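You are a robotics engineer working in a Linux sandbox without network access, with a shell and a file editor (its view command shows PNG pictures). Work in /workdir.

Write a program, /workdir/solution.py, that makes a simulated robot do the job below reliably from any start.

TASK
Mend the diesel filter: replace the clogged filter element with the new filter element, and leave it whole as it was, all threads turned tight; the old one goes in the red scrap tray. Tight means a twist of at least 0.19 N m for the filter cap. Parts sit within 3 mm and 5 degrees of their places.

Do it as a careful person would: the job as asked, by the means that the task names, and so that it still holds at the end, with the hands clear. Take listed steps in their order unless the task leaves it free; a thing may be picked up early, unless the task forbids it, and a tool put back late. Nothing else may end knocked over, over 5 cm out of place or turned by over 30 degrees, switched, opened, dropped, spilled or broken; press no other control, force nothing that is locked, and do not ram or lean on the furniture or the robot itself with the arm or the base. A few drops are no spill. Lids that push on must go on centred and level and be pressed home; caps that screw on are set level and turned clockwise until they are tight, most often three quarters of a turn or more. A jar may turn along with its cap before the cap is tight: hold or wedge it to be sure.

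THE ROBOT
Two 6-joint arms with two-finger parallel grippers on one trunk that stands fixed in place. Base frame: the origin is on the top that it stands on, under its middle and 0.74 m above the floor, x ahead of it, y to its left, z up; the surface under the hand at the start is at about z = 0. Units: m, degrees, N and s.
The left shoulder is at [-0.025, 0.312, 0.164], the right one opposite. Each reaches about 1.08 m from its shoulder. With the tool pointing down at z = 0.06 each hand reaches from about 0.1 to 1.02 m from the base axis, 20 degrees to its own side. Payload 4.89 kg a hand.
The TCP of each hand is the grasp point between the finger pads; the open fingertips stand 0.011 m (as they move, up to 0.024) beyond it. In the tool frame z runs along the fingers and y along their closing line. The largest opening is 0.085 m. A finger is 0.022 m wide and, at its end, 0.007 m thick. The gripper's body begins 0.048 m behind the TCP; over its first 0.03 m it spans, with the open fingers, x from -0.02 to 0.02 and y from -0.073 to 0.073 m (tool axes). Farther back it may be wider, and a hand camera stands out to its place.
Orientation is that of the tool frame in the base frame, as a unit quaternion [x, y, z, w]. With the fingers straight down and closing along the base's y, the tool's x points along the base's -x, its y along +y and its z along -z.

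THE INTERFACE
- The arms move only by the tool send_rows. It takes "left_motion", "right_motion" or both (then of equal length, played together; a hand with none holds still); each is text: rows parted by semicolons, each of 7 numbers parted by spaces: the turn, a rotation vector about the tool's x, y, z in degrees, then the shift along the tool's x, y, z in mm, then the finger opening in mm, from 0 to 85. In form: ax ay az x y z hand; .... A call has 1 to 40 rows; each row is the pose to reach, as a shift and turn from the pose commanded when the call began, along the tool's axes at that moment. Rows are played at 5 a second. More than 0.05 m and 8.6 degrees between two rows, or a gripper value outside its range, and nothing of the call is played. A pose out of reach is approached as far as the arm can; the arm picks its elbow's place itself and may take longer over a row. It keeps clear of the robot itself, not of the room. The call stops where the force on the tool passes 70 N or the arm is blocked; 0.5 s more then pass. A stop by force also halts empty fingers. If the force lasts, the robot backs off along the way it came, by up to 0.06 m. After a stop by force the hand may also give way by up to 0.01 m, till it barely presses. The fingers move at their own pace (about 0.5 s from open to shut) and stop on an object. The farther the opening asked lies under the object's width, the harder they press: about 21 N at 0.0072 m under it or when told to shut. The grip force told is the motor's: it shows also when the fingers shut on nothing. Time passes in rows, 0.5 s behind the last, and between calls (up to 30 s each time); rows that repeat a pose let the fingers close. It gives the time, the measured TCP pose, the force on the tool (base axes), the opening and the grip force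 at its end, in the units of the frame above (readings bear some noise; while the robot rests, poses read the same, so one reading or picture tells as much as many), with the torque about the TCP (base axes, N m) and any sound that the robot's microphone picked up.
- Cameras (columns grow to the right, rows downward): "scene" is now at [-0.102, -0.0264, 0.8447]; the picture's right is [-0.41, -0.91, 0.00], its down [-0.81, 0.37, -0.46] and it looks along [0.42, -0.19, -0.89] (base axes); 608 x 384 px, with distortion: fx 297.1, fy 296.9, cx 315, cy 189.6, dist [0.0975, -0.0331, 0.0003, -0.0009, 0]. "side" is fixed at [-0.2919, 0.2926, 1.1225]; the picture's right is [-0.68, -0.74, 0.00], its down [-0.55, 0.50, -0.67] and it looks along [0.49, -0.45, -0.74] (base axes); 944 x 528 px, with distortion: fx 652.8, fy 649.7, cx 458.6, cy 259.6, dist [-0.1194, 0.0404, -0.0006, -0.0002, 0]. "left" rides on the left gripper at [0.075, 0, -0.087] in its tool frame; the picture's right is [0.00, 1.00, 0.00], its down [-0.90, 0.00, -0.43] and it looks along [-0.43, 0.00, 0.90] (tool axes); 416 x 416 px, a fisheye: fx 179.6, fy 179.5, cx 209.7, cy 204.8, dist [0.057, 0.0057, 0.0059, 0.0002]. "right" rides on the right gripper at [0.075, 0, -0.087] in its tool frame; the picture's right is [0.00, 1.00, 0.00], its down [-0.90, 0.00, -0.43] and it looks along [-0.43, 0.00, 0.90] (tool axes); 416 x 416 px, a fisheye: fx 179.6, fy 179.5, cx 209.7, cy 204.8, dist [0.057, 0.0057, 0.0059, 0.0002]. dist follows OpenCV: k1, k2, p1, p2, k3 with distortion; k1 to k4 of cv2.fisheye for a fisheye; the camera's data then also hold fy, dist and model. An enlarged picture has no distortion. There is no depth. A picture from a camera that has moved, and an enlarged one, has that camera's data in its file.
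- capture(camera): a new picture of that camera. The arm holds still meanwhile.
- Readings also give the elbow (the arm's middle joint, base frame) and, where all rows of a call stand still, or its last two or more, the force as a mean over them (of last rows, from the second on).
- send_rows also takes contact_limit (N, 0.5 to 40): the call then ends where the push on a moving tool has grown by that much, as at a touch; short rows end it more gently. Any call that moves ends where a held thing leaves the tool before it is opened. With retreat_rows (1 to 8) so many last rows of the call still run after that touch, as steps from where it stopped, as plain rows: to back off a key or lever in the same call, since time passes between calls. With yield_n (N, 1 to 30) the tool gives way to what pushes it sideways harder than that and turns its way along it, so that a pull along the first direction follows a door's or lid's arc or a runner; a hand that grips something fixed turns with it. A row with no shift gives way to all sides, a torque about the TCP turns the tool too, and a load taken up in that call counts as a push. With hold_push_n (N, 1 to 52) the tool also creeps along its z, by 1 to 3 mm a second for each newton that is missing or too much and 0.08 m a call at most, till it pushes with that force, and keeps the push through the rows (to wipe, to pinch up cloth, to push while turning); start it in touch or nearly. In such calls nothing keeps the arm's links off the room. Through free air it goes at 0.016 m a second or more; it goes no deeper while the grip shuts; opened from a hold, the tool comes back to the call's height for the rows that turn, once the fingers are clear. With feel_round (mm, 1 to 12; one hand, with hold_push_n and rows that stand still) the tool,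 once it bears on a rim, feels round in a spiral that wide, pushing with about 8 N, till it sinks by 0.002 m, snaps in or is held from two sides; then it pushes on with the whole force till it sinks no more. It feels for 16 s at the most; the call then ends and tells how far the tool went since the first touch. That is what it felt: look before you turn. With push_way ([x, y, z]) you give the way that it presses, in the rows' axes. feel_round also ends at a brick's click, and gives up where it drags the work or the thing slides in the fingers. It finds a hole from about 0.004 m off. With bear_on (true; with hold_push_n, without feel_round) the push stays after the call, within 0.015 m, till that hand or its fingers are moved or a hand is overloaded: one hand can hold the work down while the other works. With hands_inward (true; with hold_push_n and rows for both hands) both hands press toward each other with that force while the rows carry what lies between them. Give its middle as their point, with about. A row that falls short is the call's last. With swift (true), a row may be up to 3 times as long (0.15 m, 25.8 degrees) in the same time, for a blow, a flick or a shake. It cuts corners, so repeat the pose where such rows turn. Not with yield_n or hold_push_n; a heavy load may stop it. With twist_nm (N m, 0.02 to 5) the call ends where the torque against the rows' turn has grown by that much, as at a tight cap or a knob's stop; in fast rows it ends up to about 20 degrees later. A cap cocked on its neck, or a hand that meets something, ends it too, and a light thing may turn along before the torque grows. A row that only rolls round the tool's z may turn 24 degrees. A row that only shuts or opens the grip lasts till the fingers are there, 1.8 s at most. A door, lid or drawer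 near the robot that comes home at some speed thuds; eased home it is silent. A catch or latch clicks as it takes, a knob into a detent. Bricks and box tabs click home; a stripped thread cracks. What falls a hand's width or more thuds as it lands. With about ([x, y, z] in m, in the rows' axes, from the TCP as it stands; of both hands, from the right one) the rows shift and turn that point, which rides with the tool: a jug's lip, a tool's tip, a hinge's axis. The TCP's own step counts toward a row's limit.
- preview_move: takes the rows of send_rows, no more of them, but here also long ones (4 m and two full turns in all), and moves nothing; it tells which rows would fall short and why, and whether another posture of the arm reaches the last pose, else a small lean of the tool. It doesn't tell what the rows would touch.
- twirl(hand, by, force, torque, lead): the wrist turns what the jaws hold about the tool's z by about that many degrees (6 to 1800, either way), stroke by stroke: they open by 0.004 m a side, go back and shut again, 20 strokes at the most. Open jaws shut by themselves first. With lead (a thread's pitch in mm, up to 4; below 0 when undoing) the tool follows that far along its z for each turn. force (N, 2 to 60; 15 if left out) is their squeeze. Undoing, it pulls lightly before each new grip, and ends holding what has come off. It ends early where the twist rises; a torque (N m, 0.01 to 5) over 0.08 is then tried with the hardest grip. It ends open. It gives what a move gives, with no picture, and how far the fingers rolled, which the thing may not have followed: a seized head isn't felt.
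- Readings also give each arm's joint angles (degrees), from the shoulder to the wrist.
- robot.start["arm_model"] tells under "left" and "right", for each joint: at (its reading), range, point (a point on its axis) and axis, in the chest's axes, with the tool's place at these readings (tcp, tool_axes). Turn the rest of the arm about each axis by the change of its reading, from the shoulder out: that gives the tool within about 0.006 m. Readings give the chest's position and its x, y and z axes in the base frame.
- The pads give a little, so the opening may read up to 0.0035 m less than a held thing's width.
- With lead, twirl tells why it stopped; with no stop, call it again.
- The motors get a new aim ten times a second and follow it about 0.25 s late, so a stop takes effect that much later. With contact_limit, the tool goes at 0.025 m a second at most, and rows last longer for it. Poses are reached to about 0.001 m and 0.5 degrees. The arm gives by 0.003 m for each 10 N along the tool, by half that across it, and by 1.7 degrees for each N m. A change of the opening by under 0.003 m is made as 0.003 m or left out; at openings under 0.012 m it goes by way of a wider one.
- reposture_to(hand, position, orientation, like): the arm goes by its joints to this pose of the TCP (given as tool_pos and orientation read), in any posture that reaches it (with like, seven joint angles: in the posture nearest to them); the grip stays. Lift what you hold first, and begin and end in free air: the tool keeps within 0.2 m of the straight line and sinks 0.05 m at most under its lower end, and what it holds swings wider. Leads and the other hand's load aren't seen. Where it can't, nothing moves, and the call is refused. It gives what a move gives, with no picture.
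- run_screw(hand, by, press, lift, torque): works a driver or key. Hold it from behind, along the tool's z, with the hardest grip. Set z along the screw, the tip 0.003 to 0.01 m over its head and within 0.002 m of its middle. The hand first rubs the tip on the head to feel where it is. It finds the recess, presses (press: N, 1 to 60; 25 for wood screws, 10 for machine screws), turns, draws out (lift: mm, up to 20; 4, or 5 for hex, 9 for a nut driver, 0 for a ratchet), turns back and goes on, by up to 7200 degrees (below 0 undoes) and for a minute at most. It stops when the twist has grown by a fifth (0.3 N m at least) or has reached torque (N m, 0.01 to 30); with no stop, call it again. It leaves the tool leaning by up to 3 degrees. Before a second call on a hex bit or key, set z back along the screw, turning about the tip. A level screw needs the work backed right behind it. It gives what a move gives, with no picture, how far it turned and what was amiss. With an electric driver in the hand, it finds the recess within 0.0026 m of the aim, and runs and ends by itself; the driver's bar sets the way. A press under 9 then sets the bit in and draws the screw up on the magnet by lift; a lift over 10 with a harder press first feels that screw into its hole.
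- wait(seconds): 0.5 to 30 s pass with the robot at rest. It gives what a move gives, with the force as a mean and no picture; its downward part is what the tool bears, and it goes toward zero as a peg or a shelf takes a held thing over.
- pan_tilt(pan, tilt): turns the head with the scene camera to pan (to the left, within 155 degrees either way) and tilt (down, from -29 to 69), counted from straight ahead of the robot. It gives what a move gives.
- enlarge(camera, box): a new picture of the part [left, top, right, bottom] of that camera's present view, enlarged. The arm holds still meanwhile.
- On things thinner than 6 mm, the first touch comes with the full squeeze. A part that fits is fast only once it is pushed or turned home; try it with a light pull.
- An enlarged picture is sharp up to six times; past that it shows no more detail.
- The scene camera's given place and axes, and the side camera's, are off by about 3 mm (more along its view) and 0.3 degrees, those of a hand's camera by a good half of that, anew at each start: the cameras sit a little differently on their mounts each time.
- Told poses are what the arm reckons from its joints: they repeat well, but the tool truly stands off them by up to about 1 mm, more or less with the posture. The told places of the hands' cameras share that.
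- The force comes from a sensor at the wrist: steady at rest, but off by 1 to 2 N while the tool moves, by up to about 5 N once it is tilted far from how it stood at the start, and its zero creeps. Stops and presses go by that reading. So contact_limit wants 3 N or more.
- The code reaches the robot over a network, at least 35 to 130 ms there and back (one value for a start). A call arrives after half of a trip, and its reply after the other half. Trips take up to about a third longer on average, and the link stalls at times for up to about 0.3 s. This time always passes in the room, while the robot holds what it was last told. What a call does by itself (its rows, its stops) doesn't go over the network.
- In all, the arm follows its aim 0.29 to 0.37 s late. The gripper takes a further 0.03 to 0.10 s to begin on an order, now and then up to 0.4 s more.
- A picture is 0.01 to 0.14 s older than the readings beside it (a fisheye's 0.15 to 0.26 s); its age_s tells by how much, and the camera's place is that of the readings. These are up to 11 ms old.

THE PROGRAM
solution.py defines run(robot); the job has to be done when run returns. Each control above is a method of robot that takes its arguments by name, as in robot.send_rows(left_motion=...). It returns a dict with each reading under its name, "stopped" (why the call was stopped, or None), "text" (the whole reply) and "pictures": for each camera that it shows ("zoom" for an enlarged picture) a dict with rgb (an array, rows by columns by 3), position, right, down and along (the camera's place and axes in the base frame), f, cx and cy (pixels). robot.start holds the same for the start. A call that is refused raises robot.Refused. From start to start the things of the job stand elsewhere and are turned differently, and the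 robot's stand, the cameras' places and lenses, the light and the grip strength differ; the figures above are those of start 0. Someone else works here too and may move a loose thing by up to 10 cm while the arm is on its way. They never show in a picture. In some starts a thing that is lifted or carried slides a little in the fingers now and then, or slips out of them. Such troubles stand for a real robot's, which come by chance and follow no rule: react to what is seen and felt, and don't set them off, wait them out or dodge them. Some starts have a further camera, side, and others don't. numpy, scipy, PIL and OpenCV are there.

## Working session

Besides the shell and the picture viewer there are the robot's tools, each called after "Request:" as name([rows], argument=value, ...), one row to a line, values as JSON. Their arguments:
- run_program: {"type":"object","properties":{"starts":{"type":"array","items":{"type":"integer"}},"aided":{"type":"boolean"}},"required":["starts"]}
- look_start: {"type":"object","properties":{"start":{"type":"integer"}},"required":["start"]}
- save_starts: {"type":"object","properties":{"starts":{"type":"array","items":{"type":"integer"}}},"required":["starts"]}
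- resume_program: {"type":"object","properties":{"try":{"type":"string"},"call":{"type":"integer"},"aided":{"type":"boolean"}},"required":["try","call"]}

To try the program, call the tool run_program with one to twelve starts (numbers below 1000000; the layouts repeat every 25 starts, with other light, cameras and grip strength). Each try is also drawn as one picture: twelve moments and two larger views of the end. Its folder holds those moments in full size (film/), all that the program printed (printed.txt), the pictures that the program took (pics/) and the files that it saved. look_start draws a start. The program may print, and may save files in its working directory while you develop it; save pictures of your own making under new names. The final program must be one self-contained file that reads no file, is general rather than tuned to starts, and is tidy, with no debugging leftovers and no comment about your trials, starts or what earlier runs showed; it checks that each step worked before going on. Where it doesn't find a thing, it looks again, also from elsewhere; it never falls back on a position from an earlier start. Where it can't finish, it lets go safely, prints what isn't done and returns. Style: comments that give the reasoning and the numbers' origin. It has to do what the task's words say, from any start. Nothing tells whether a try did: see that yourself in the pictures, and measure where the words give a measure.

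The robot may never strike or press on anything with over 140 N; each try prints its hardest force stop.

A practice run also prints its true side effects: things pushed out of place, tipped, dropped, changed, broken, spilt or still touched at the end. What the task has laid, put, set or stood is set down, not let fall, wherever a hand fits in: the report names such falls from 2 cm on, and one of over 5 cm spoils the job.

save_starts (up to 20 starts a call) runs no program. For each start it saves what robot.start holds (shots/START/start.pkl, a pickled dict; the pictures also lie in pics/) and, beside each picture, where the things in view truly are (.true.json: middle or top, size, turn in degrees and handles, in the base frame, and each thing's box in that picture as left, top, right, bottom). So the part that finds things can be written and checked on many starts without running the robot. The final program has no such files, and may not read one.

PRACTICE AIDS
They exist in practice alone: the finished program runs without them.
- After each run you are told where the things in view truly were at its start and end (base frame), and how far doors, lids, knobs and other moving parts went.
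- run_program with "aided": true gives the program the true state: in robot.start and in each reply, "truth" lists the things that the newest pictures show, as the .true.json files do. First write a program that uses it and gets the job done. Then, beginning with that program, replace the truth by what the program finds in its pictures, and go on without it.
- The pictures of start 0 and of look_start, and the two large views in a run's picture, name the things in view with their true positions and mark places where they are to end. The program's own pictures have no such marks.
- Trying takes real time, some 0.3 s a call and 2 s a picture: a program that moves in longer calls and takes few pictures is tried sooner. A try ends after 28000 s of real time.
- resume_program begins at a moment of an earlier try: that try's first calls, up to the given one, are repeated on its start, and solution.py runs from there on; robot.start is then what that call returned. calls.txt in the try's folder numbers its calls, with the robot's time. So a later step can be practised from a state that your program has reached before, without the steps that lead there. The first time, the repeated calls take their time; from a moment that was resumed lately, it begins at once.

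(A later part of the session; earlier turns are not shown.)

View /workdir/view/m_scene_0.png

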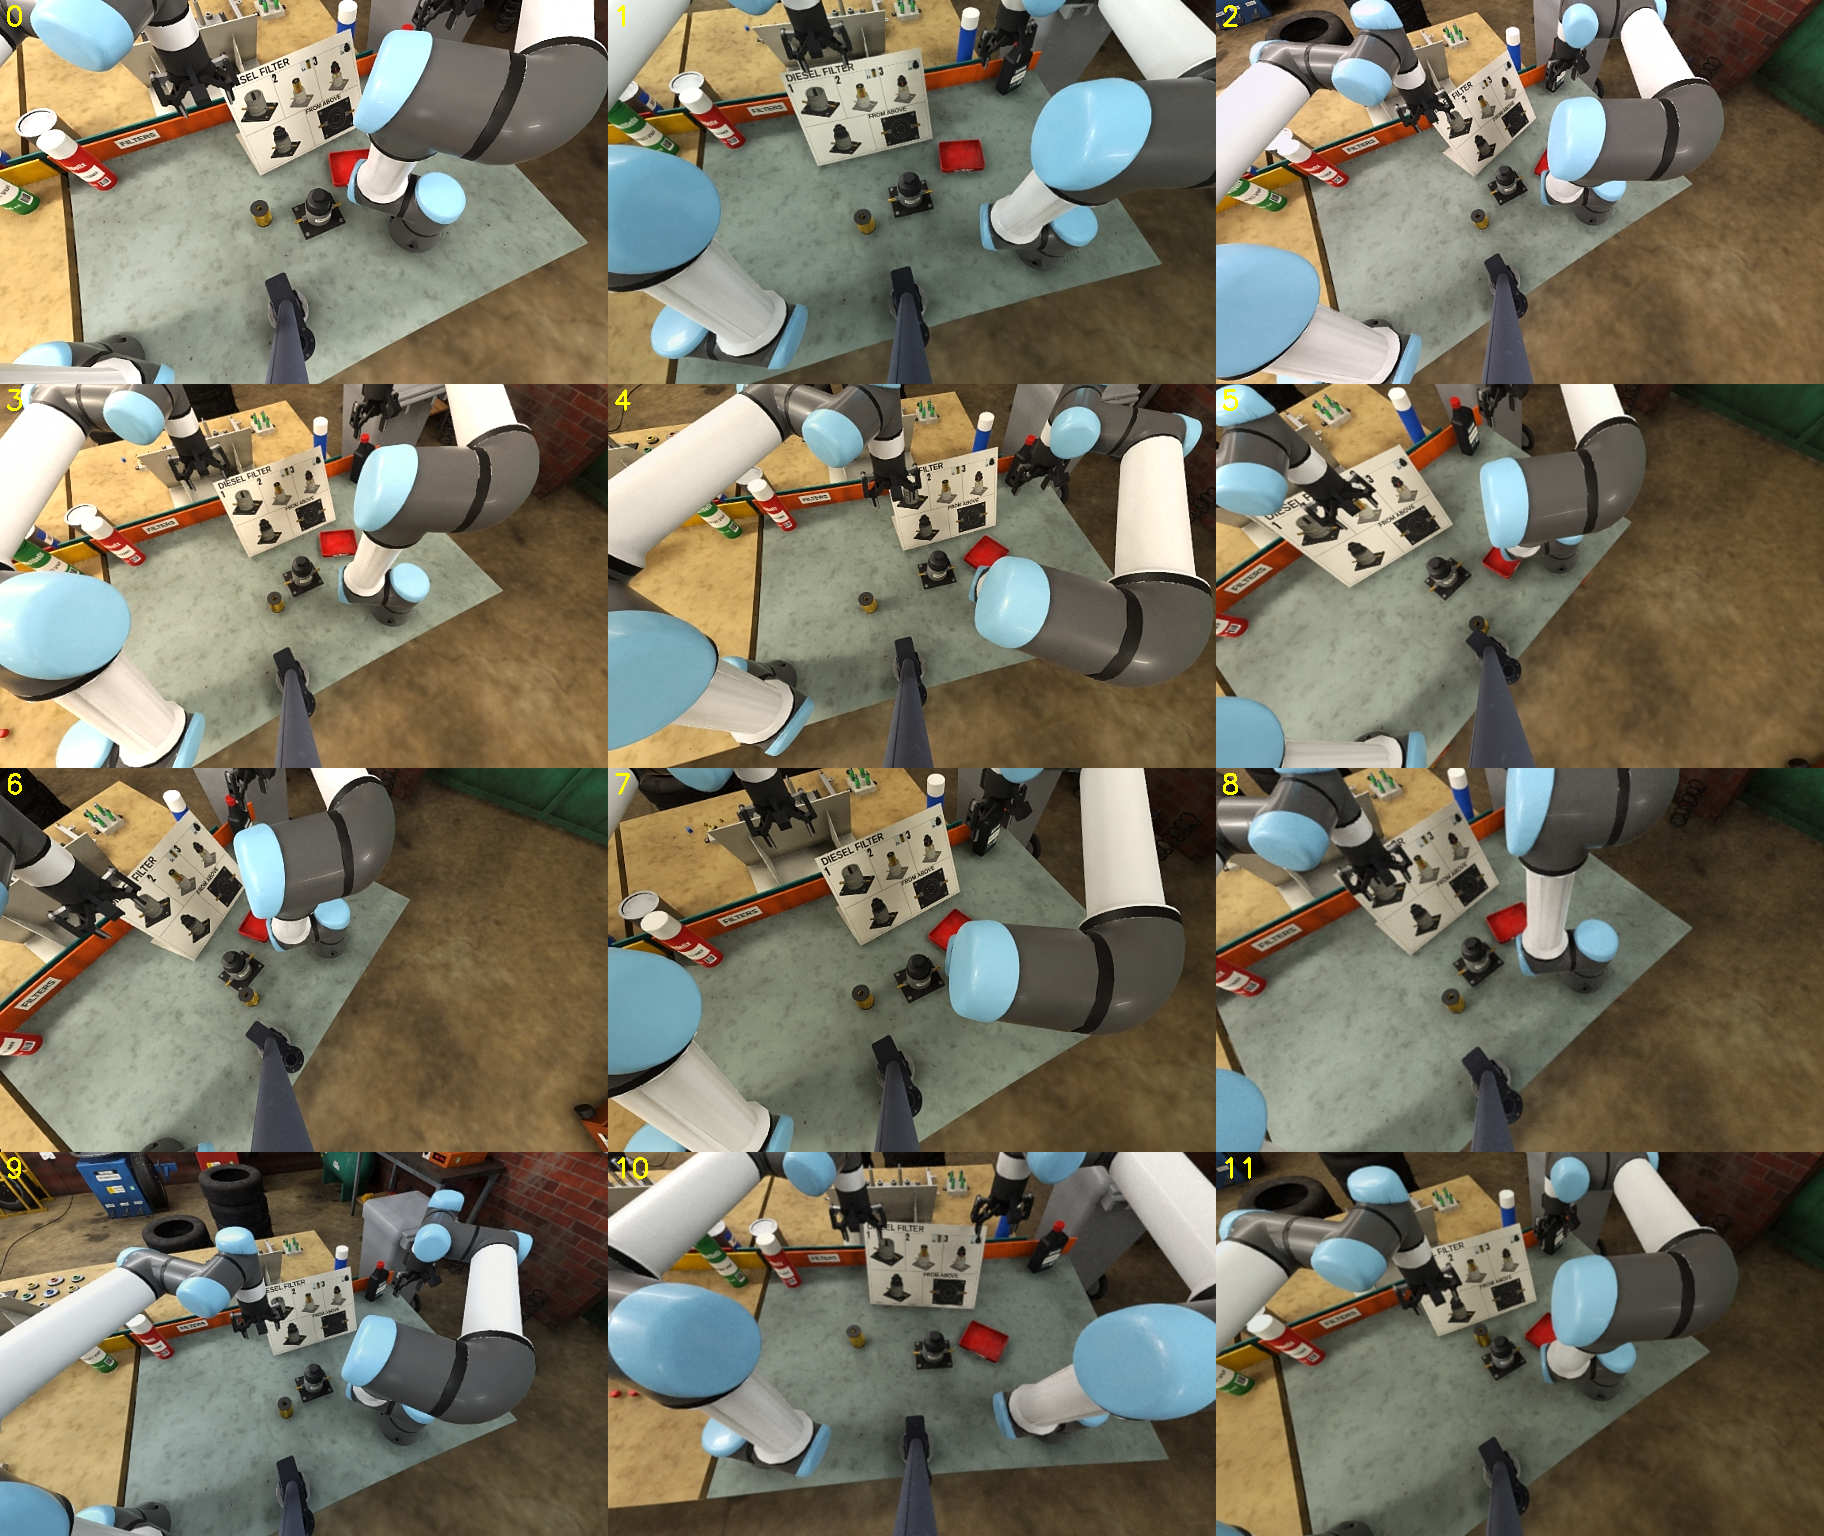

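View /workdir/view/m_scene_12.png

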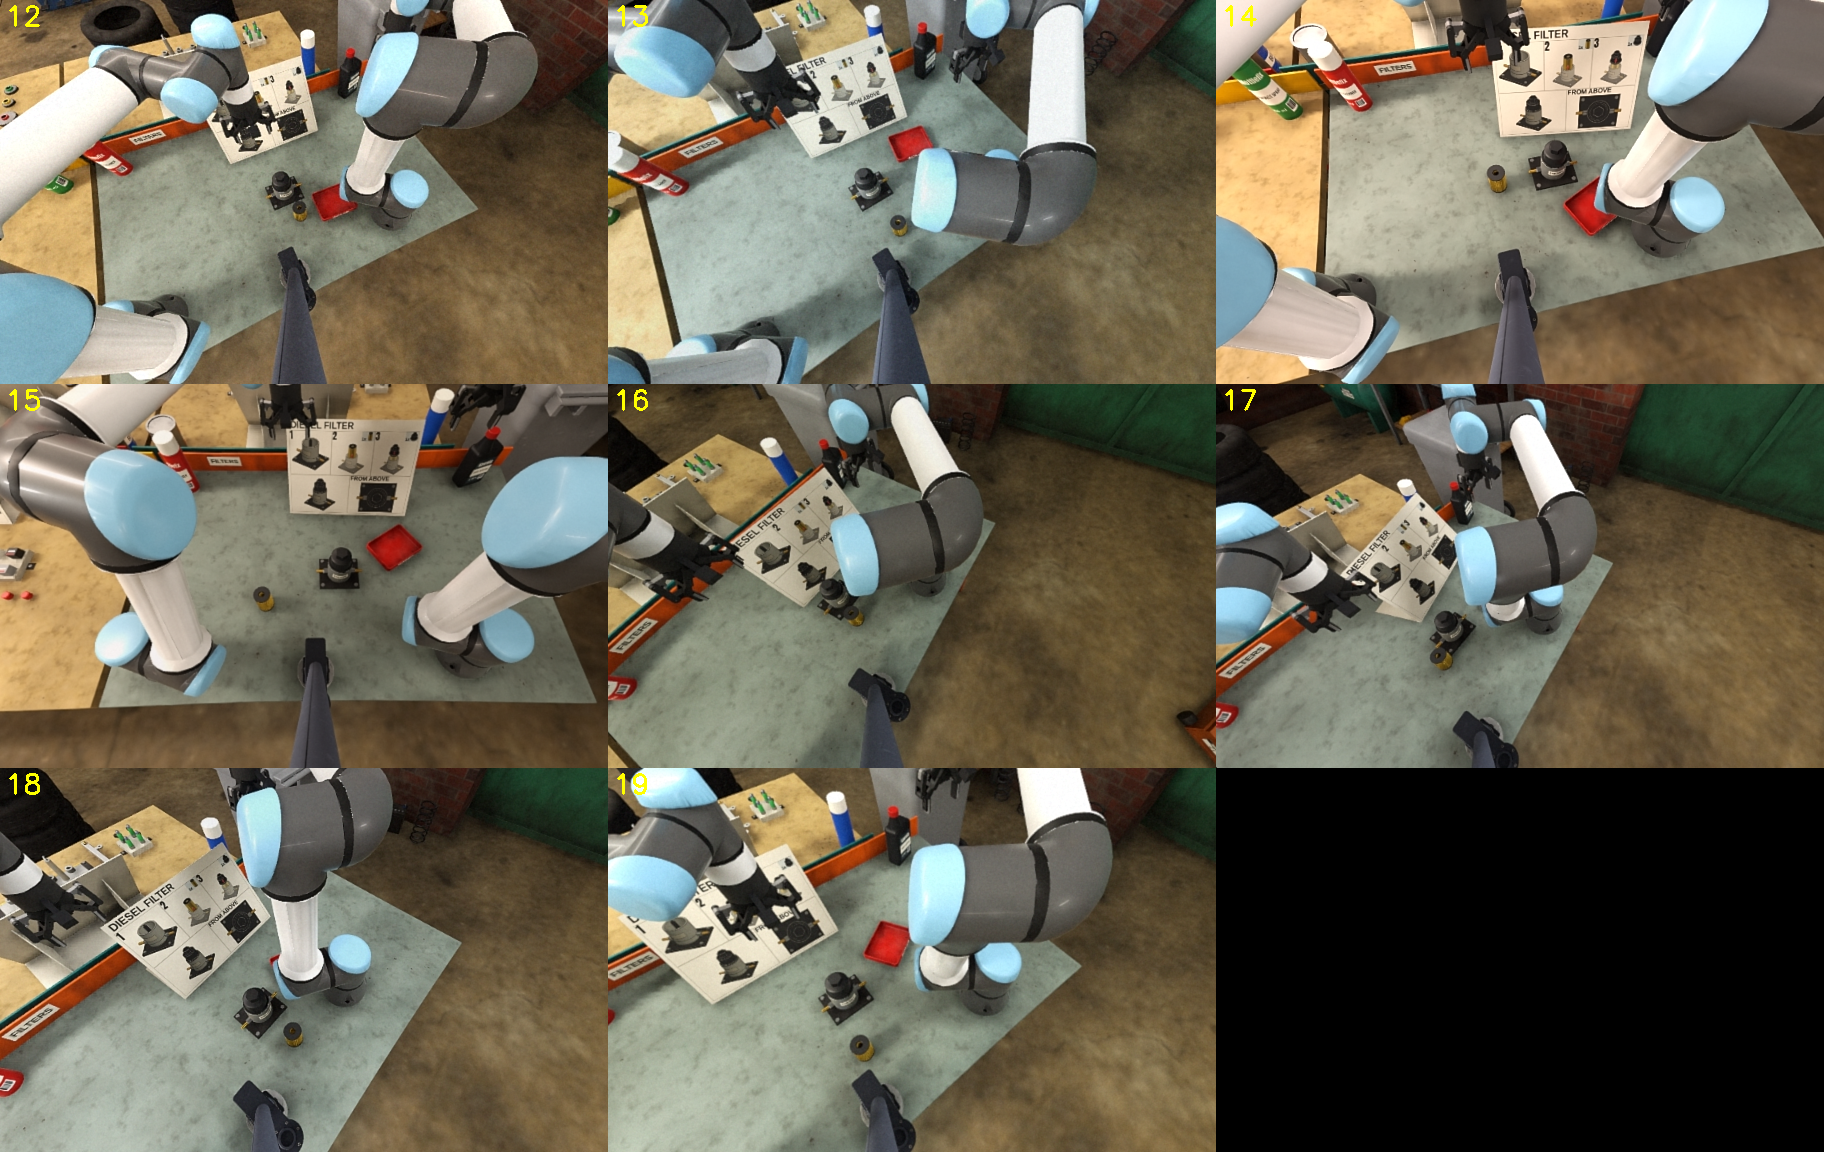

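```bash
cd /workdir; cat shots/15/pics/000_side.true.json; echo; cat shots/15/pics/000_scene.true.json; cat > solution.py <<'E'
import numpy as np, cv2
def proj(p, X):
    d=np.asarray(X,float)-p['position']
    c=np.array([d@p['right'],d@p['down'],d@p['along']])
    K=np.array([[p['f'],0,p['cx']],[0,p.get('fy',p['f']),p['cy']],[0,0,1]])
    if p.get('model')=='fisheye':
        return cv2.fisheye.projectPoints(c.reshape(1,1,3),np.zeros(3),np.zeros(3),K,np.array(p['dist']))[0].ravel()
    return cv2.projectPoints(c.reshape(1,1,3),np.zeros(3),np.zeros(3),K,np.array(p['dist']))[0].ravel()
def run(robot):
    print(robot.start['truth'])
    T={t['name']:t for t in robot.start['truth']}
    for cam in ('scene','side'):
        p=robot.start['pictures'][cam]
        for X,r in (([0.6,-0.1,0.13],0.25),(np.array(T['filter cap']['centre'])-[0,0,0.03],0.11),(T['new filter element']['centre'],0.08),(T['scrap tray']['centre'],0.11)):
            u=proj(p,X); R=r*p['f']/np.linalg.norm(np.array(X)-p['position'])
            o=robot.enlarge(camera=cam,box=[int(u[0]-R),int(u[1]-R),int(u[0]+R),int(u[1]+R)])
            z=o['pictures']['zoom']
            print(o['text']); print({k:(v if k!='rgb' else v.shape) for k,v in z.items()})
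    print(dir(robot))
E
```

```text
{"time_s": 0.0, "things": [{"name": "new filter element", "centre": [0.207, 0.155, 0.043], "size": [0.05, 0.05, 0.085], "yaw": -126.0, "tilt": 0, "foot_top_z": [0.0, 0.085], "box": [512, 231, 532, 263]}, {"name": "filter cap", "centre": [0.31, -0.08, 0.111], "size": [0.074, 0.074, 0.067], "yaw": -90.0, "tilt": 0, "foot_top_z": [0.077, 0.144], "box": [437, 268, 465, 298]}, {"name": "red scrap tray", "top": [0.403, -0.272, 0.004], "size": [0.14, 0.11], "yaw": -56.0}, {"name": "leaflet", "centre": [0.647, -0.125, 0.133], "size": [0.42, 0.193, 0.265], "yaw": -93.0, "tilt": 0, "foot_top_z": [0.0, 0.265], "box": [375, 367, 574, 474]}, {"name": "sealed diesel additive bottle", "centre": [0.7, -0.58, 0.11], "size": [0.1, 0.06, 0.22], "yaw": -70.0, "tilt": 0, "foot_top_z": [0.0, 0.22], "box": [247, 441, 308, 506]}, {"name": "scrap tray", "centre": [0.403, -0.272, 0.013], "size": [0.15, 0.12, 0.025], "yaw": -56.0, "tilt": 0, "foot_top_z": [0.0, 0.025], "box": [353, 314, 424, 380]}, {"name": "silicone can", "centre": [0.88, -0.45, 0.108], "size": [0.064, 0.061, 0.215], "yaw": 69.0, "tilt": 0, "foot_top_z": [0.0, 0.215], "box": [324, 510, 369, 543]}, {"name": "leaflet", "centre": [0.941, 0.07, 0.133], "size": [0.42, 0.193, 0.265], "yaw": 90.0, "tilt": 0, "foot_top_z": [0.0, 0.265], "box": [486, 423, 695, 544]}]}
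{"time_s": 0.0, "things": [{"name": "new filter element", "centre": [0.207, 0.155, 0.043], "size": [0.05, 0.05, 0.085], "yaw": -126.0, "tilt": 0, "foot_top_z": [0.0, 0.085], "box": [253, 202, 274, 228]}, {"name": "filter cap", "centre": [0.31, -0.08, 0.111], "size": [0.074, 0.074, 0.067], "yaw": -90.0, "tilt": 0, "foot_top_z": [0.077, 0.144], "box": [328, 163, 353, 189]}, {"name": "red scrap tray", "top": [0.403, -0.272, 0.004], "size": [0.14, 0.11], "yaw": -56.0}, {"name": "leaflet", "centre": [0.647, -0.125, 0.133], "size": [0.42, 0.193, 0.265], "yaw": -93.0, "tilt": 0, "foot_top_z": [0.0, 0.265], "box": [286, 34, 425, 132]}, {"name": "sealed diesel additive bottle", "centre": [0.7, -0.58, 0.11], "size": [0.1, 0.06, 0.22], "yaw": -70.0, "tilt": 0, "foot_top_z": [0.0, 0.22], "box": [451, 42, 504, 104]}, {"name": "scrap tray", "centre": [0.403, -0.272, 0.013], "size": [0.15, 0.12, 0.025], "yaw": -56.0, "tilt": 0, "foot_top_z": [0.0, 0.025], "box": [366, 139, 423, 187]}, {"name": "silicone can", "centre": [0.88, -0.45, 0.108], "size": [0.064, 0.061, 0.215], "yaw": 69.0, "tilt": 0, "foot_top_z": [0.0, 0.215], "box": [421, 4, 455, 61]}, {"name": "leaflet", "centre": [0.941, 0.07, 0.133], "size": [0.42, 0.193, 0.265], "yaw": 90.0, "tilt": 0, "foot_top_z": [0.0, 0.265], "box": [226, -5, 355, 64]}]}
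```

Request:
run_program(starts=[15], aided=true)

```text
start 15: the program ran to its end; ended at 1 s after 8 calls; force stops 0; side effects: none; picture: runs/002_start15/film.png
truly, at the start (base frame, m): new filter element middle [0.207, 0.155, 0.043], turned -126.0 degrees; filter cap middle [0.31, -0.08, 0.111], turned -90.0 degrees; red scrap tray top [0.403, -0.272, 0.004], turned -56.0 degrees; leaflet middle [0.647, -0.125, 0.133], turned -93.0 degrees; sealed diesel additive bottle middle [0.7, -0.58, 0.11], turned -70.0 degrees; scrap tray middle [0.403, -0.272, 0.013], turned -56.0 degrees; silicone can middle [0.88, -0.45, 0.108], turned 69.0 degrees; leaflet middle [0.941, 0.07, 0.133], turned 90.0 degrees
truly, at the end (base frame, m): new filter element middle [0.207, 0.155, 0.043], turned -126.0 degrees; filter cap middle [0.31, -0.08, 0.111], turned -90.0 degrees; red scrap tray top [0.403, -0.272, 0.004], turned -56.0 degrees; leaflet middle [0.647, -0.125, 0.133], turned -93.0 degrees; sealed diesel additive bottle middle [0.7, -0.58, 0.11], turned -70.0 degrees; scrap tray middle [0.403, -0.272, 0.013], turned -56.0 degrees; silicone can middle [0.88, -0.45, 0.108], turned 69.0 degrees; leaflet middle [0.941, 0.07, 0.133], turned 90.0 degrees
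0.    ]), 'down': array([-0.8986,  0.0098, -0.4387]), 'along': array([ 0.4387, -0.0048, -0.8986]), 'f': 1517.8, 'cx': 177.4, 'cy': 251.7, 'age_s': 0.11, 'rgb': (384, 608, 3)}
7.41 times; it has an f, cx and cy of its own
{'position': array([-9.800e-02, -6.000e-04,  8.431e-01]), 'right': array([-0.0109, -0.9999,  0.    ]), 'down': array([-0.8986,  0.0098, -0.4387]), 'along': array([ 0.4387, -0.0048, -0.8986]), 'f': 2076.6, 'cx': 693.7, 'cy': 4.5, 'age_s': 0.11, 'rgb': (384, 608, 3)}
6.33 times; it has an f, cx and cy of its own
{'position': array([-9.800e-02, -6.000e-04,  8.431e-01]), 'right': array([-0.0109, -0.9999,  0.    ]), 'down': array([-0.8986,  0.0098, -0.4387]), 'along': array([ 0.4387, -0.0048, -0.8986]), 'f': 1773.0, 'cx': -181.2, 'cy': 356.1, 'age_s': 0.11, 'rgb': (384, 608, 3)}
2.41 times; it has an f, cx and cy of its own
{'position': array([ 1.2421, -0.318 ,  1.5059]), 'right': array([0.2653, 0.9642, 0.    ]), 'down': array([ 0.774 , -0.2129, -0.5963]), 'along': array([-0.575 ,  0.1582, -0.8027]), 'f': 1570.5, 'cx': 430.1, 'cy': -30.1, 'age_s': 0.115, 'rgb': (523, 944, 3)}
6.26 times; it has an f, cx and cy of its own
{'position': array([ 1.2421, -0.318 ,  1.5059]), 'right': array([0.2653, 0.9642, 0.    ]), 'down': array([ 0.774 , -0.2129, -0.5963]), 'along': array([-0.575 ,  0.1582, -0.8027]), 'f': 4085.3, 'cx': 516.5, 'cy': 79.1, 'age_s': 0.115, 'rgb': (523, 944, 3)}
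9.27 times; it has an f, cx and cy of its own
{'position': array([ 1.2421, -0.318 ,  1.5059]), 'right': array([0.2653, 0.9642, 0.    ]), 'down': array([ 0.774 , -0.2129, -0.5963]), 'along': array([-0.575 ,  0.1582, -0.8027]), 'f': 6053.7, 'cx': -117.2, 'cy': 360.1, 'age_s': 0.105, 'rgb': (523, 944, 3)}
6.12 times; it has an f, cx and cy of its own
{'position': array([ 1.2421, -0.318 ,  1.5059]), 'right': array([0.2653, 0.9642, 0.    ]), 'down': array([ 0.774 , -0.2129, -0.5963]), 'along': array([-0.575 ,  0.1582, -0.8027]), 'f': 3995.8, 'cx': 900.8, 'cy': -285.9, 'age_s': 0.115, 'rgb': (523, 944, 3)}
['Refused', '__class__', '__copy__', '__deepcopy__', '__delattr__', '__dict__', '__dir__', '__doc__', '__eq__', '__firstlineno__', '__format__', '__ge__', '__getattr__', '__getattribute__', '__getstate__', '__gt__', '__hash__', '__init__', '__init_subclass__', '__le__', '__lt__', '__module__', '__ne__', '__new__', '__reduce__', '__reduce_ex__', '__repr__', '__setattr__', '__sizeof__', '__static_attributes__', '__str__', '__subclasshook__', '__weakref__', '_answer', '_n', 'start']
```

```bash
cd /workdir; ls -R runs | head -50; cat runs/002_start15/calls.txt; cat > dev/tile.py <<'E'
import sys, cv2, numpy as np
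out=sys.argv[1]; cols=int(sys.argv[2]); sc=float(sys.argv[3]); fs=sys.argv[4:]
ims=[]
for f in fs:
    im=cv2.imread(f); im=cv2.resize(im,None,fx=sc,fy=sc,interpolation=cv2.INTER_AREA if sc<1 else cv2.INTER_CUBIC)
    cv2.putText(im,'/'.join(f.split('/')[-3::2])[-28:],(3,14),0,0.45,(0,255,255),1); ims.append(im)
H=max(i.shape[0] for i in ims);W=max(i.shape[1] for i in ims)
rows=(len(ims)+cols-1)//cols
M=np.zeros((H*rows,W*cols,3),np.uint8)
for k,i in enumerate(ims): M[k//cols*H:k//cols*H+i.shape[0],k%cols*W:k%cols*W+i.shape[1]]=i
cv2.imwrite(out,M)
E
python3 dev/tile.py view/a.png 2 1 runs/002_start15/pics/*zoom*.png
```

```text
runs:
002_start15

runs/002_start15:
calls.txt
film
film.png
pics
printed.txt
solution.py

runs/002_start15/film:
00_0s.png
01_0s.png
02_0s.png
03_0s.png
04_0s.png
05_0s.png
06_1s.png
07_1s.png
08_1s.png
09_1s.png
10_1s.png
11_1s.png

runs/002_start15/pics:
000_left.json
000_left.png
000_right.json
000_right.png
000_scene.json
000_scene.png
000_side.json
000_side.png
001_zoom.json
001_zoom.png
002_zoom.json
002_zoom.png
003_zoom.json
003_zoom.png
004_zoom.json
004_zoom.png
005_zoom.json
005_zoom.png
006_zoom.json
006_zoom.png
007_zoom.json
007_zoom.png
008_zoom.json
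008_zoom.png
1 0.1 s enlarge
2 0.2 s enlarge
3 0.3 s enlarge
4 0.4 s enlarge
5 0.4 s enlarge
6 0.5 s enlarge
7 0.6 s enlarge
8 0.7 s enlarge
```

View /workdir/view/a.png

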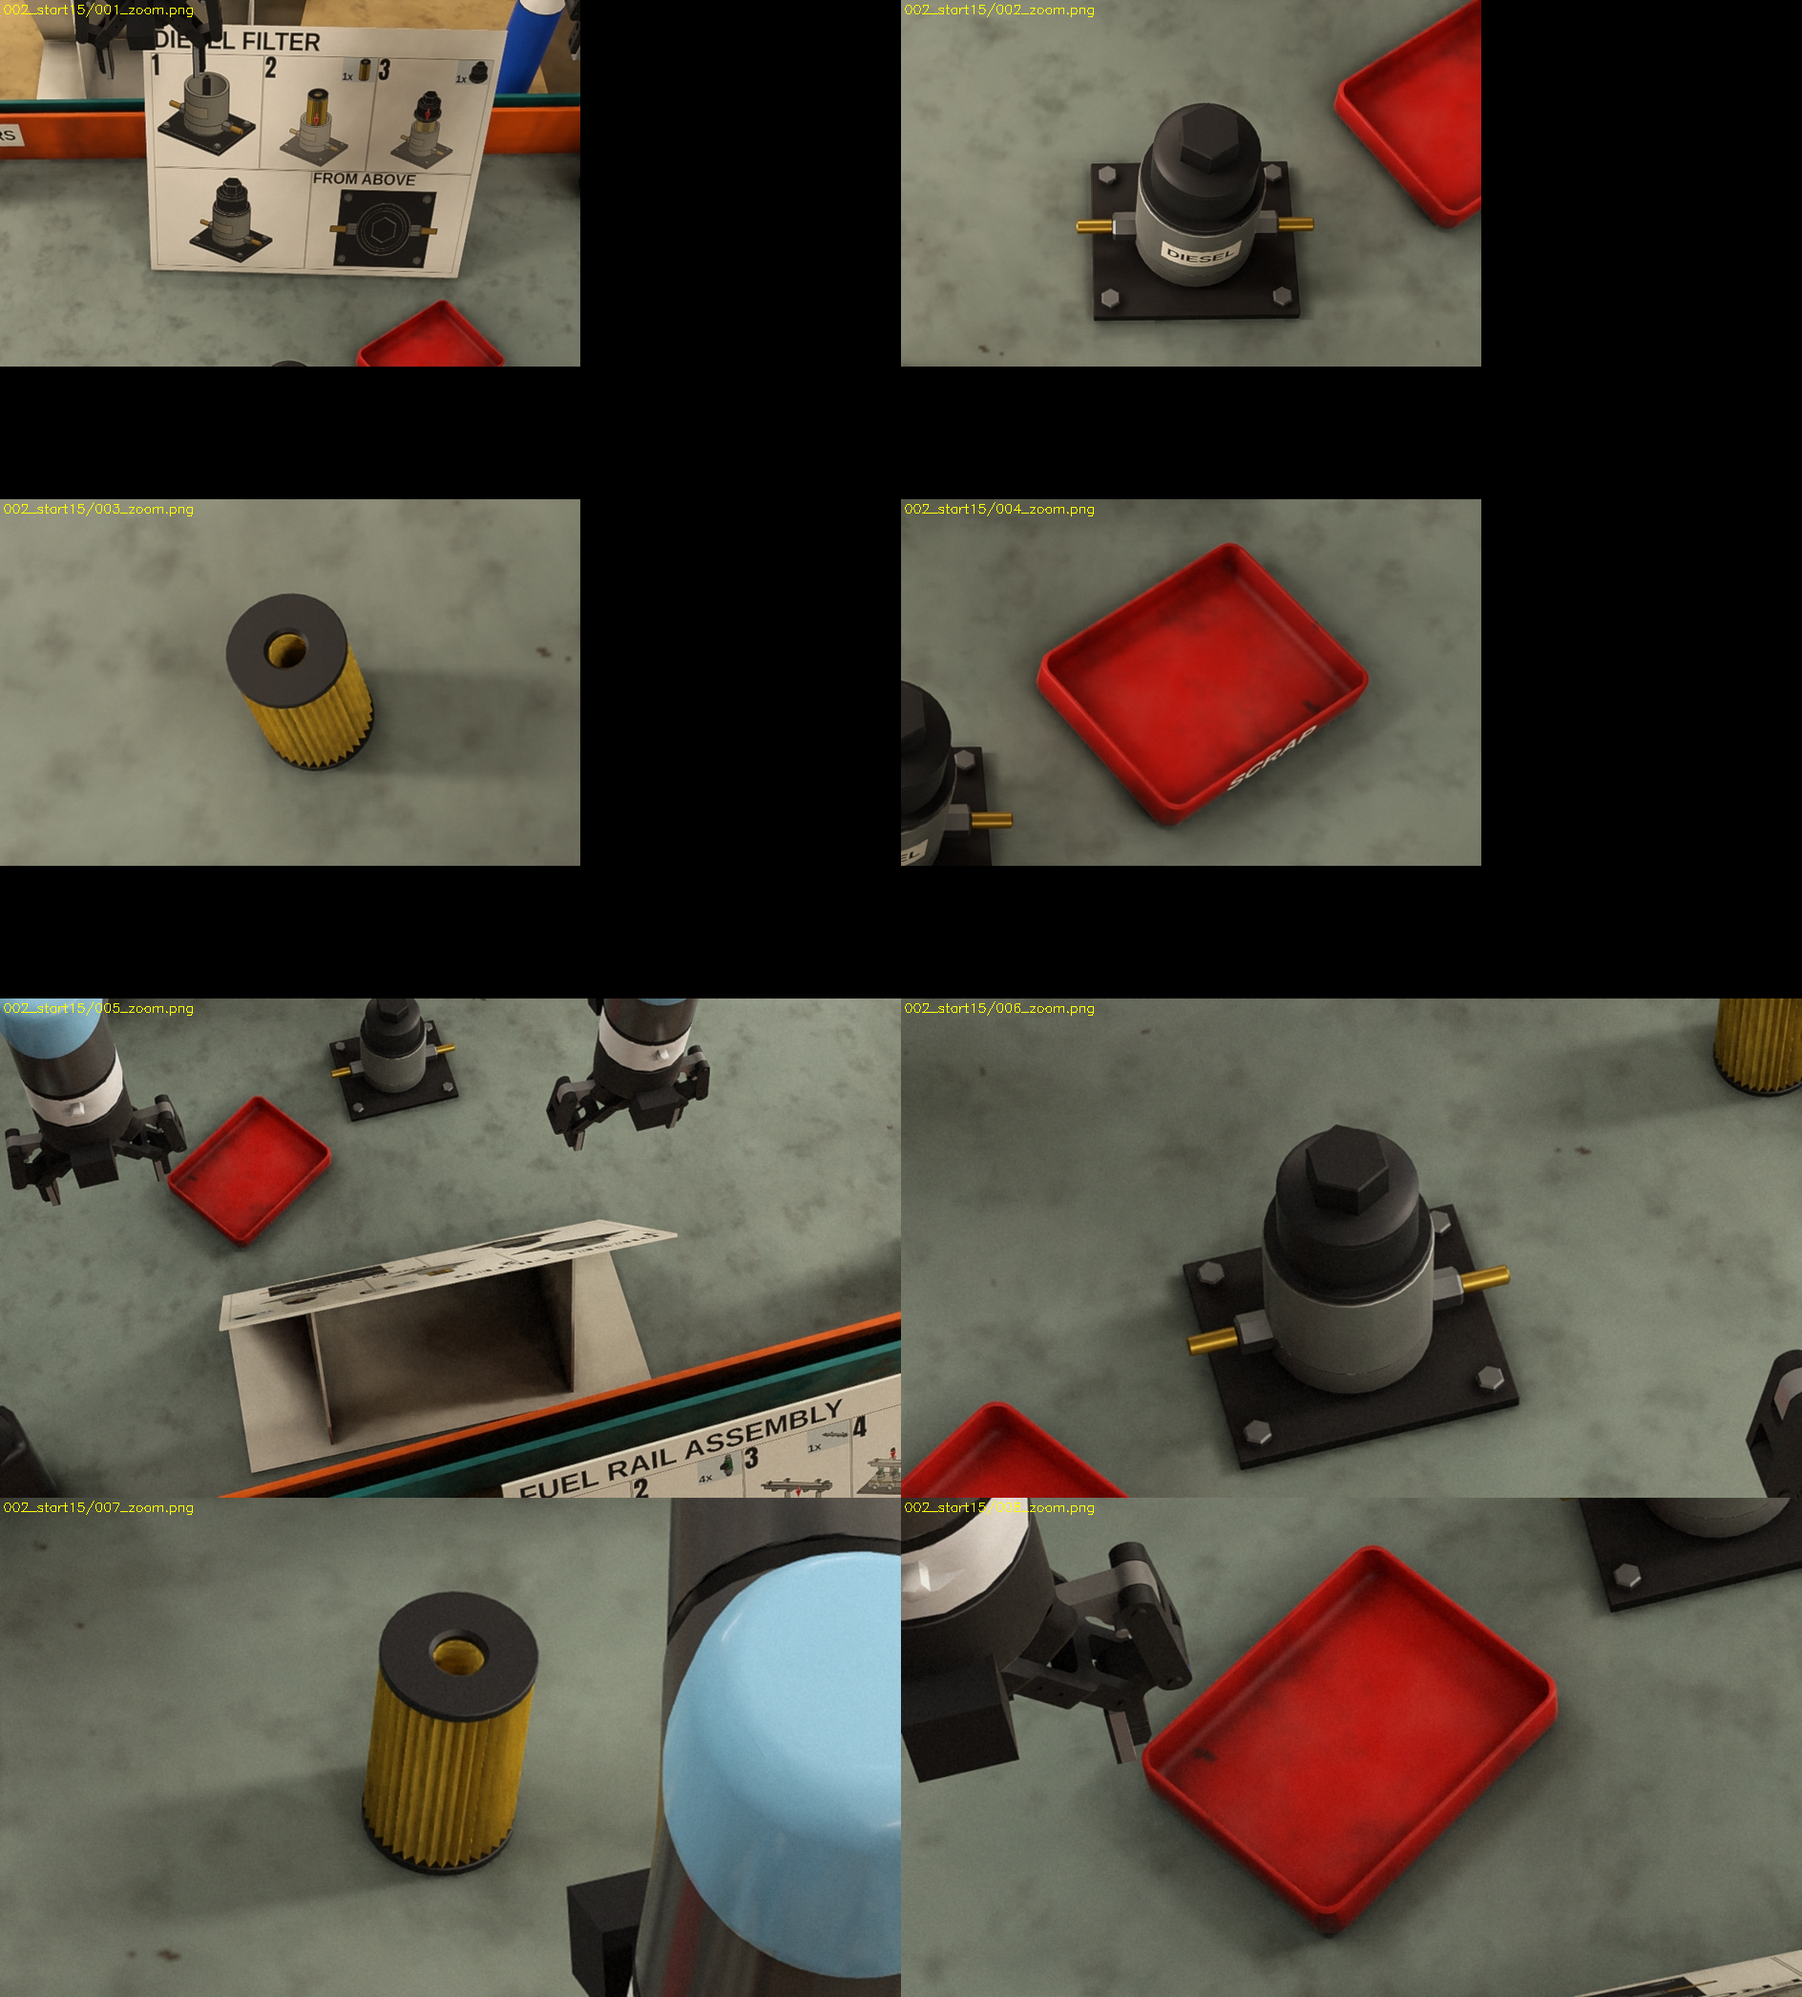

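View /workdir/view/m_side_0.png

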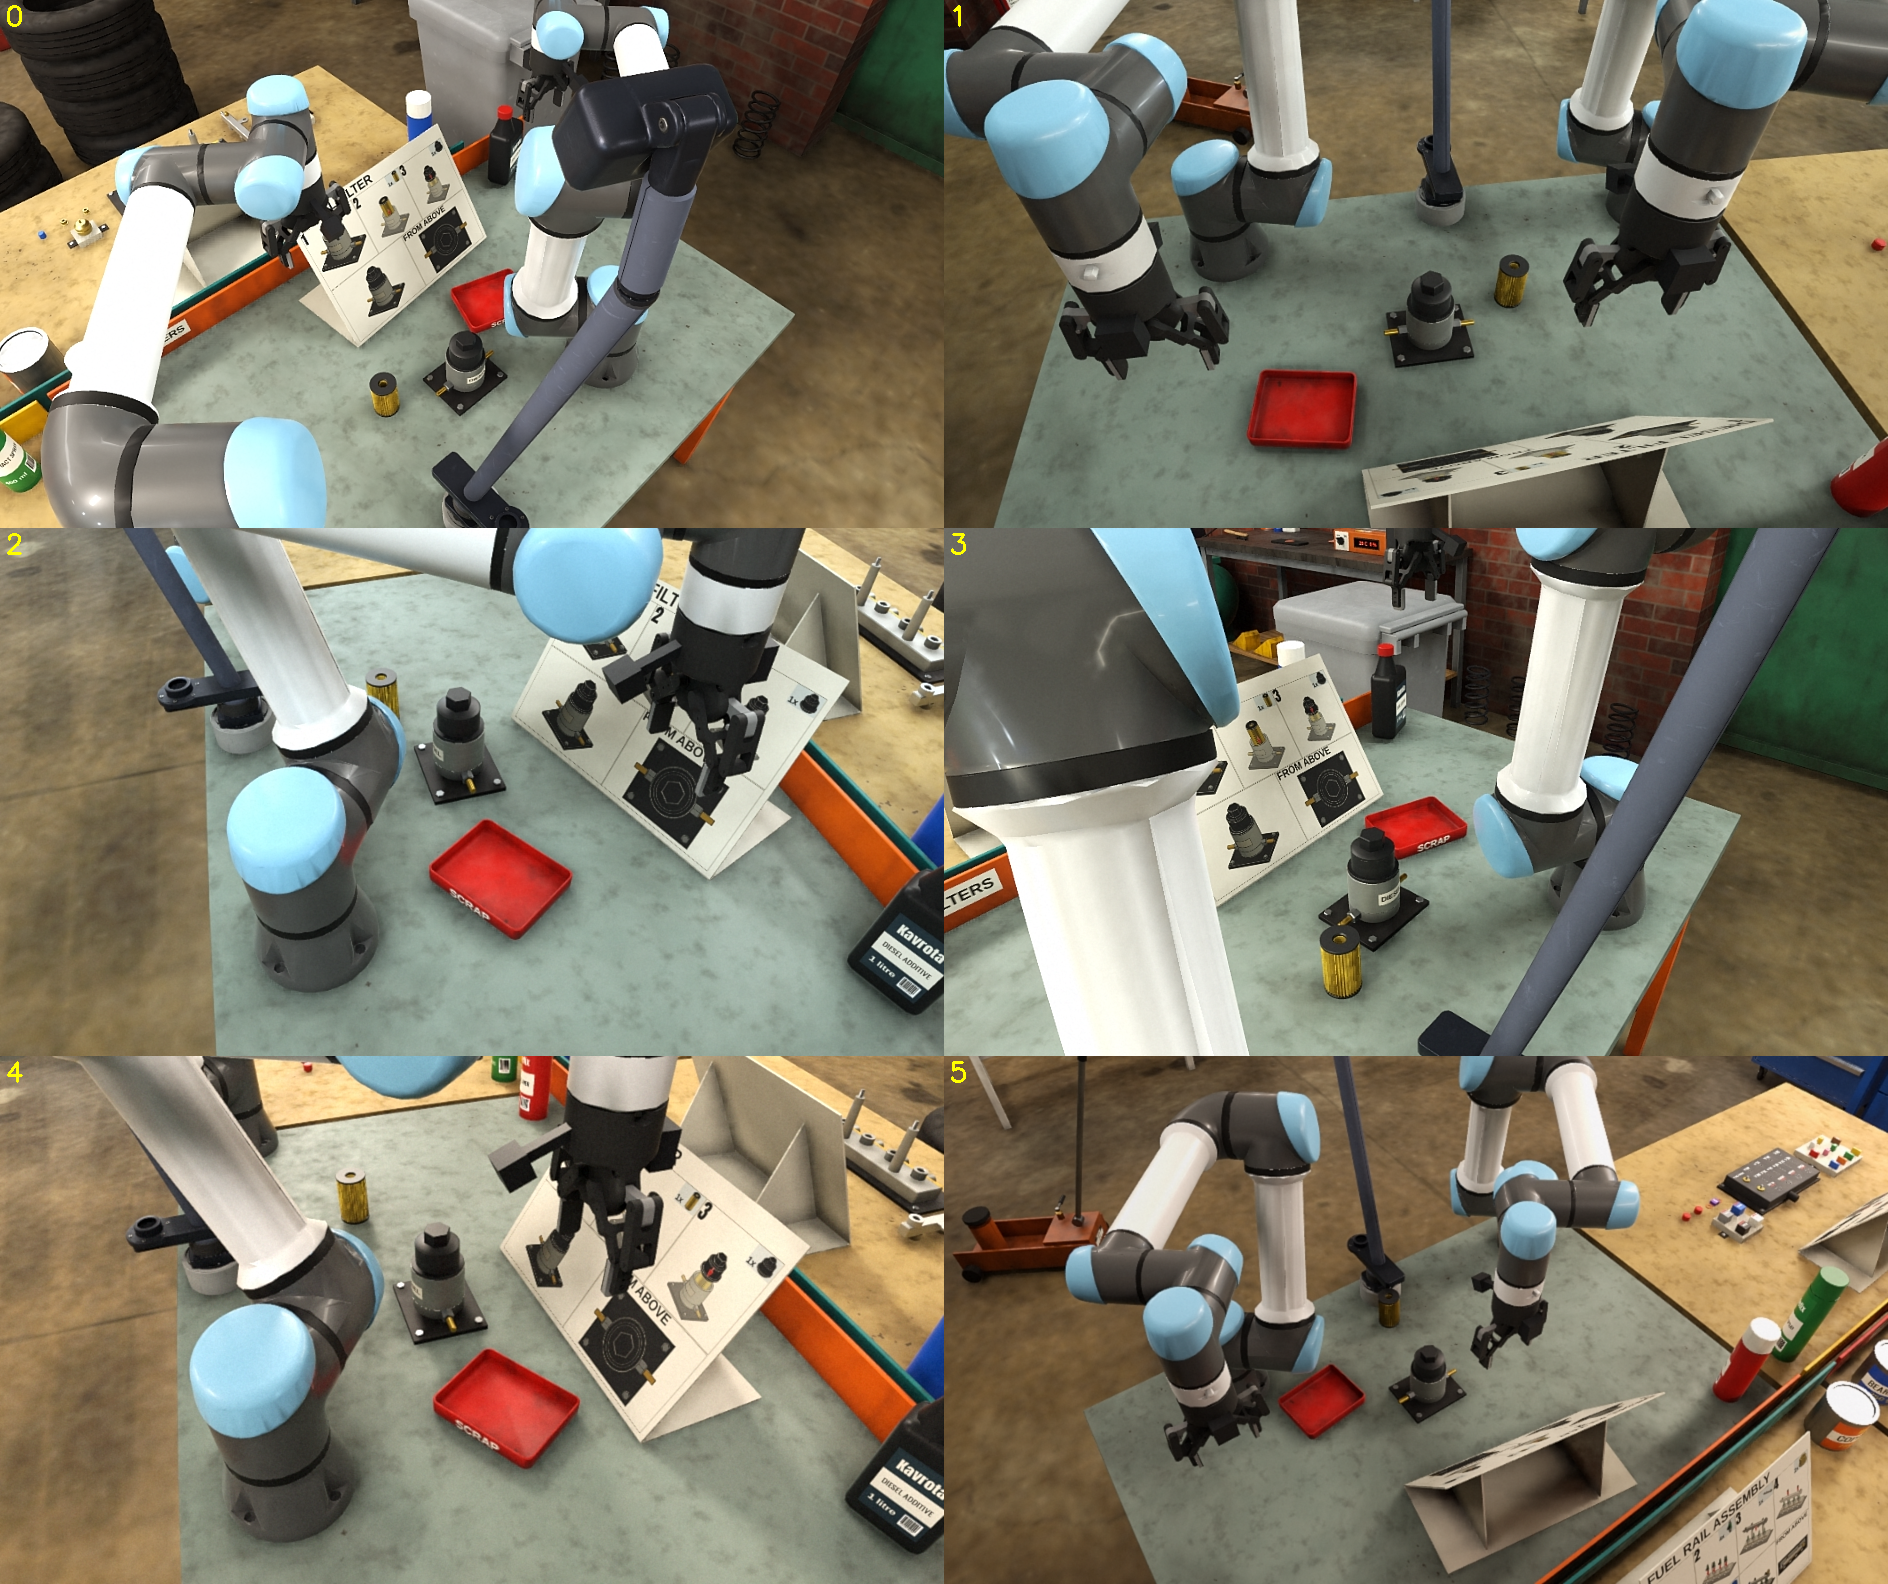

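```bash
cd /workdir; cat > dev/lib0.py <<'E'
import numpy as np, cv2, pickle
from scipy.spatial.transform import Rotation as Rot
np.set_printoptions(precision=4,suppress=True,linewidth=160)
DOWN=Rot.from_quat([0,1,0,0])
def down(yaw,lean=0): return Rot.from_euler('z',yaw,degrees=True)*DOWN*Rot.from_euler('y',lean,degrees=True)
def proj(p, X):
    d=np.asarray(X,float).reshape(-1,3)-p['position']
    c=np.stack([d@p['right'],d@p['down'],d@p['along']],1)
    K=np.array([[p['f'],0,p['cx']],[0,p.get('fy',p['f']),p['cy']],[0,0,1]])
    if p.get('model')=='fisheye':
        return cv2.fisheye.projectPoints(c.reshape(1,-1,3),np.zeros(3),np.zeros(3),K,np.array(p['dist']))[0].reshape(-1,2)
    return cv2.projectPoints(c.reshape(1,-1,3),np.zeros(3),np.zeros(3),K,np.array(p.get('dist',[0,0,0,0.])))[0].reshape(-1,2)
class Hand:
    def __init__(s,robot,side):
        s.r=robot; s.side=side; s.last=robot.start; s.open=s.width*1000
        if s.last[side+'_grasp_force']>1: s.open-=8
    pos=property(lambda s:np.array(s.last[s.side+'_tool_pos']))
    rot=property(lambda s:Rot.from_quat(s.last[s.side+'_orientation']))
    width=property(lambda s:s.last[s.side+'_gripper_width'])
    force=property(lambda s:np.array(s.last[s.side+'_force']))
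    def show(s,tag=''):
        l=s.last; k=s.side
        e=(s.rot*DOWN.inv()).as_euler('ZYX',degrees=True)
        extra=[x for x in l['text'].split('\n') if not x.startswith(('left_','right_','chest','head','clock'))]
        print(tag,'t',l['clock'],'p',s.pos,'ypr',e.round(1),'F',l[k+'_force'],'M',l[k+'_moment'],'w',s.width,'gf',l[k+'_grasp_force'],'j7',l[k+'_joint angles'][6],'|',l['stopped'],extra)
    def rows(s,rows,**kw):
        t='; '.join(' '.join(f'{v:.3f}' for v in r) for r in rows)
        s.last=s.r.send_rows(**{s.side+'_motion':t},**kw); s.open=rows[-1][6]
        return s.last
    def move(s,p=None,R=None,open=None,step=0.04,ang=8,hold=0,**kw):
        R0=s.rot
        d=np.zeros(3) if p is None else R0.inv().apply(np.array(p)-s.pos)
        w=np.zeros(3) if R is None else (R0.inv()*R).as_rotvec(degrees=True)
        o=min(85,s.open if open is None else open)
        n=int(max(1,np.ceil(np.linalg.norm(d)/step),np.ceil(np.linalg.norm(w)/ang)))
        rows=[[*(w*k/n),*(d*1000*k/n),o] for k in list(range(1,n+1))+[n]*hold]
        return s.rows(rows,**kw)
    def grip(s,o): return s.rows([[0,0,0,0,0,0,o]]*4)
    def zoom(s,X,r,cam=None):
        cam=cam or s.side
        p=s.r.capture(camera=cam)['pictures'][cam]
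        u=proj(p,X)[0]; R=r*p['f']/np.linalg.norm(np.array(X)-p['position'])
        o=s.r.enlarge(camera=cam,box=[int(u[0]-R),int(u[1]-R),int(u[0]+R),int(u[1]+R)])
        print(o['text'],[ (t['name'],t.get('centre'),t.get('yaw'),t.get('tilt'),t.get('foot_top_z')) for t in o.get('truth',[]) if 'filter' in t['name']])
        return o
E
cat > dev/e1.py <<'E'
def run(robot):
    T={t['name']:t for t in robot.start['truth']}
    c=np.array(T['filter cap']['centre'])
    L=Hand(robot,'left'); R=Hand(robot,'right')
    R.move(R.pos+[0,0,0.07]); print(R.last['text'], list(R.last['pictures']))
    for a in (-30,-60,-90,-120,-140):
        u=np.radians(a)
        R.move([0.06+0.45*np.cos(u),-0.42+0.45*np.sin(u),0.4],down(a+10)); R.show(); print(R.last['right_joint angles'])
    L.move([L.pos[0],L.pos[1],0.38])
    L.move([c[0],c[1],0.38],down(0)); L.show()
    L.zoom(c,0.1)
    robot.capture(camera='scene')
    robot.capture(camera='right')
    L.move([c[0],c[1],0.2],down(0)); L.show()
    L.zoom(c,0.08)
    L.move([c[0],c[1],0.2],down(-90)); L.show()
    L.move([c[0],c[1],0.2],down(-180)); L.show()
    L.zoom(c,0.08)
    L.move([c[0],c[1],0.2],down(-210)); L.show()
    L.move([c[0],c[1],0.12],down(-210),step=0.01,hold=2); L.show()
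    L.grip(70); L.show()
    L.grip(55); L.show()
    L.zoom(c,0.06)
    for k in range(20):
        a=3 if k<4 else 18
        L.rows([[0,0,-a/2,0,0,0,55],[0,0,-a,0,0,0,55]]); L.show(k)
        if abs(L.force[2])>8: L.move(L.pos+[0,0,0.002]);L.show('up')
    L.zoom(c,0.06)
    L.move(L.pos+[0,0,0.01],contact_limit=8,step=0.002); L.show('pull')
    L.zoom(c,0.1,'side')
E
cat dev/lib0.py dev/e1.py > solution.py
```

```text
(no output)
```

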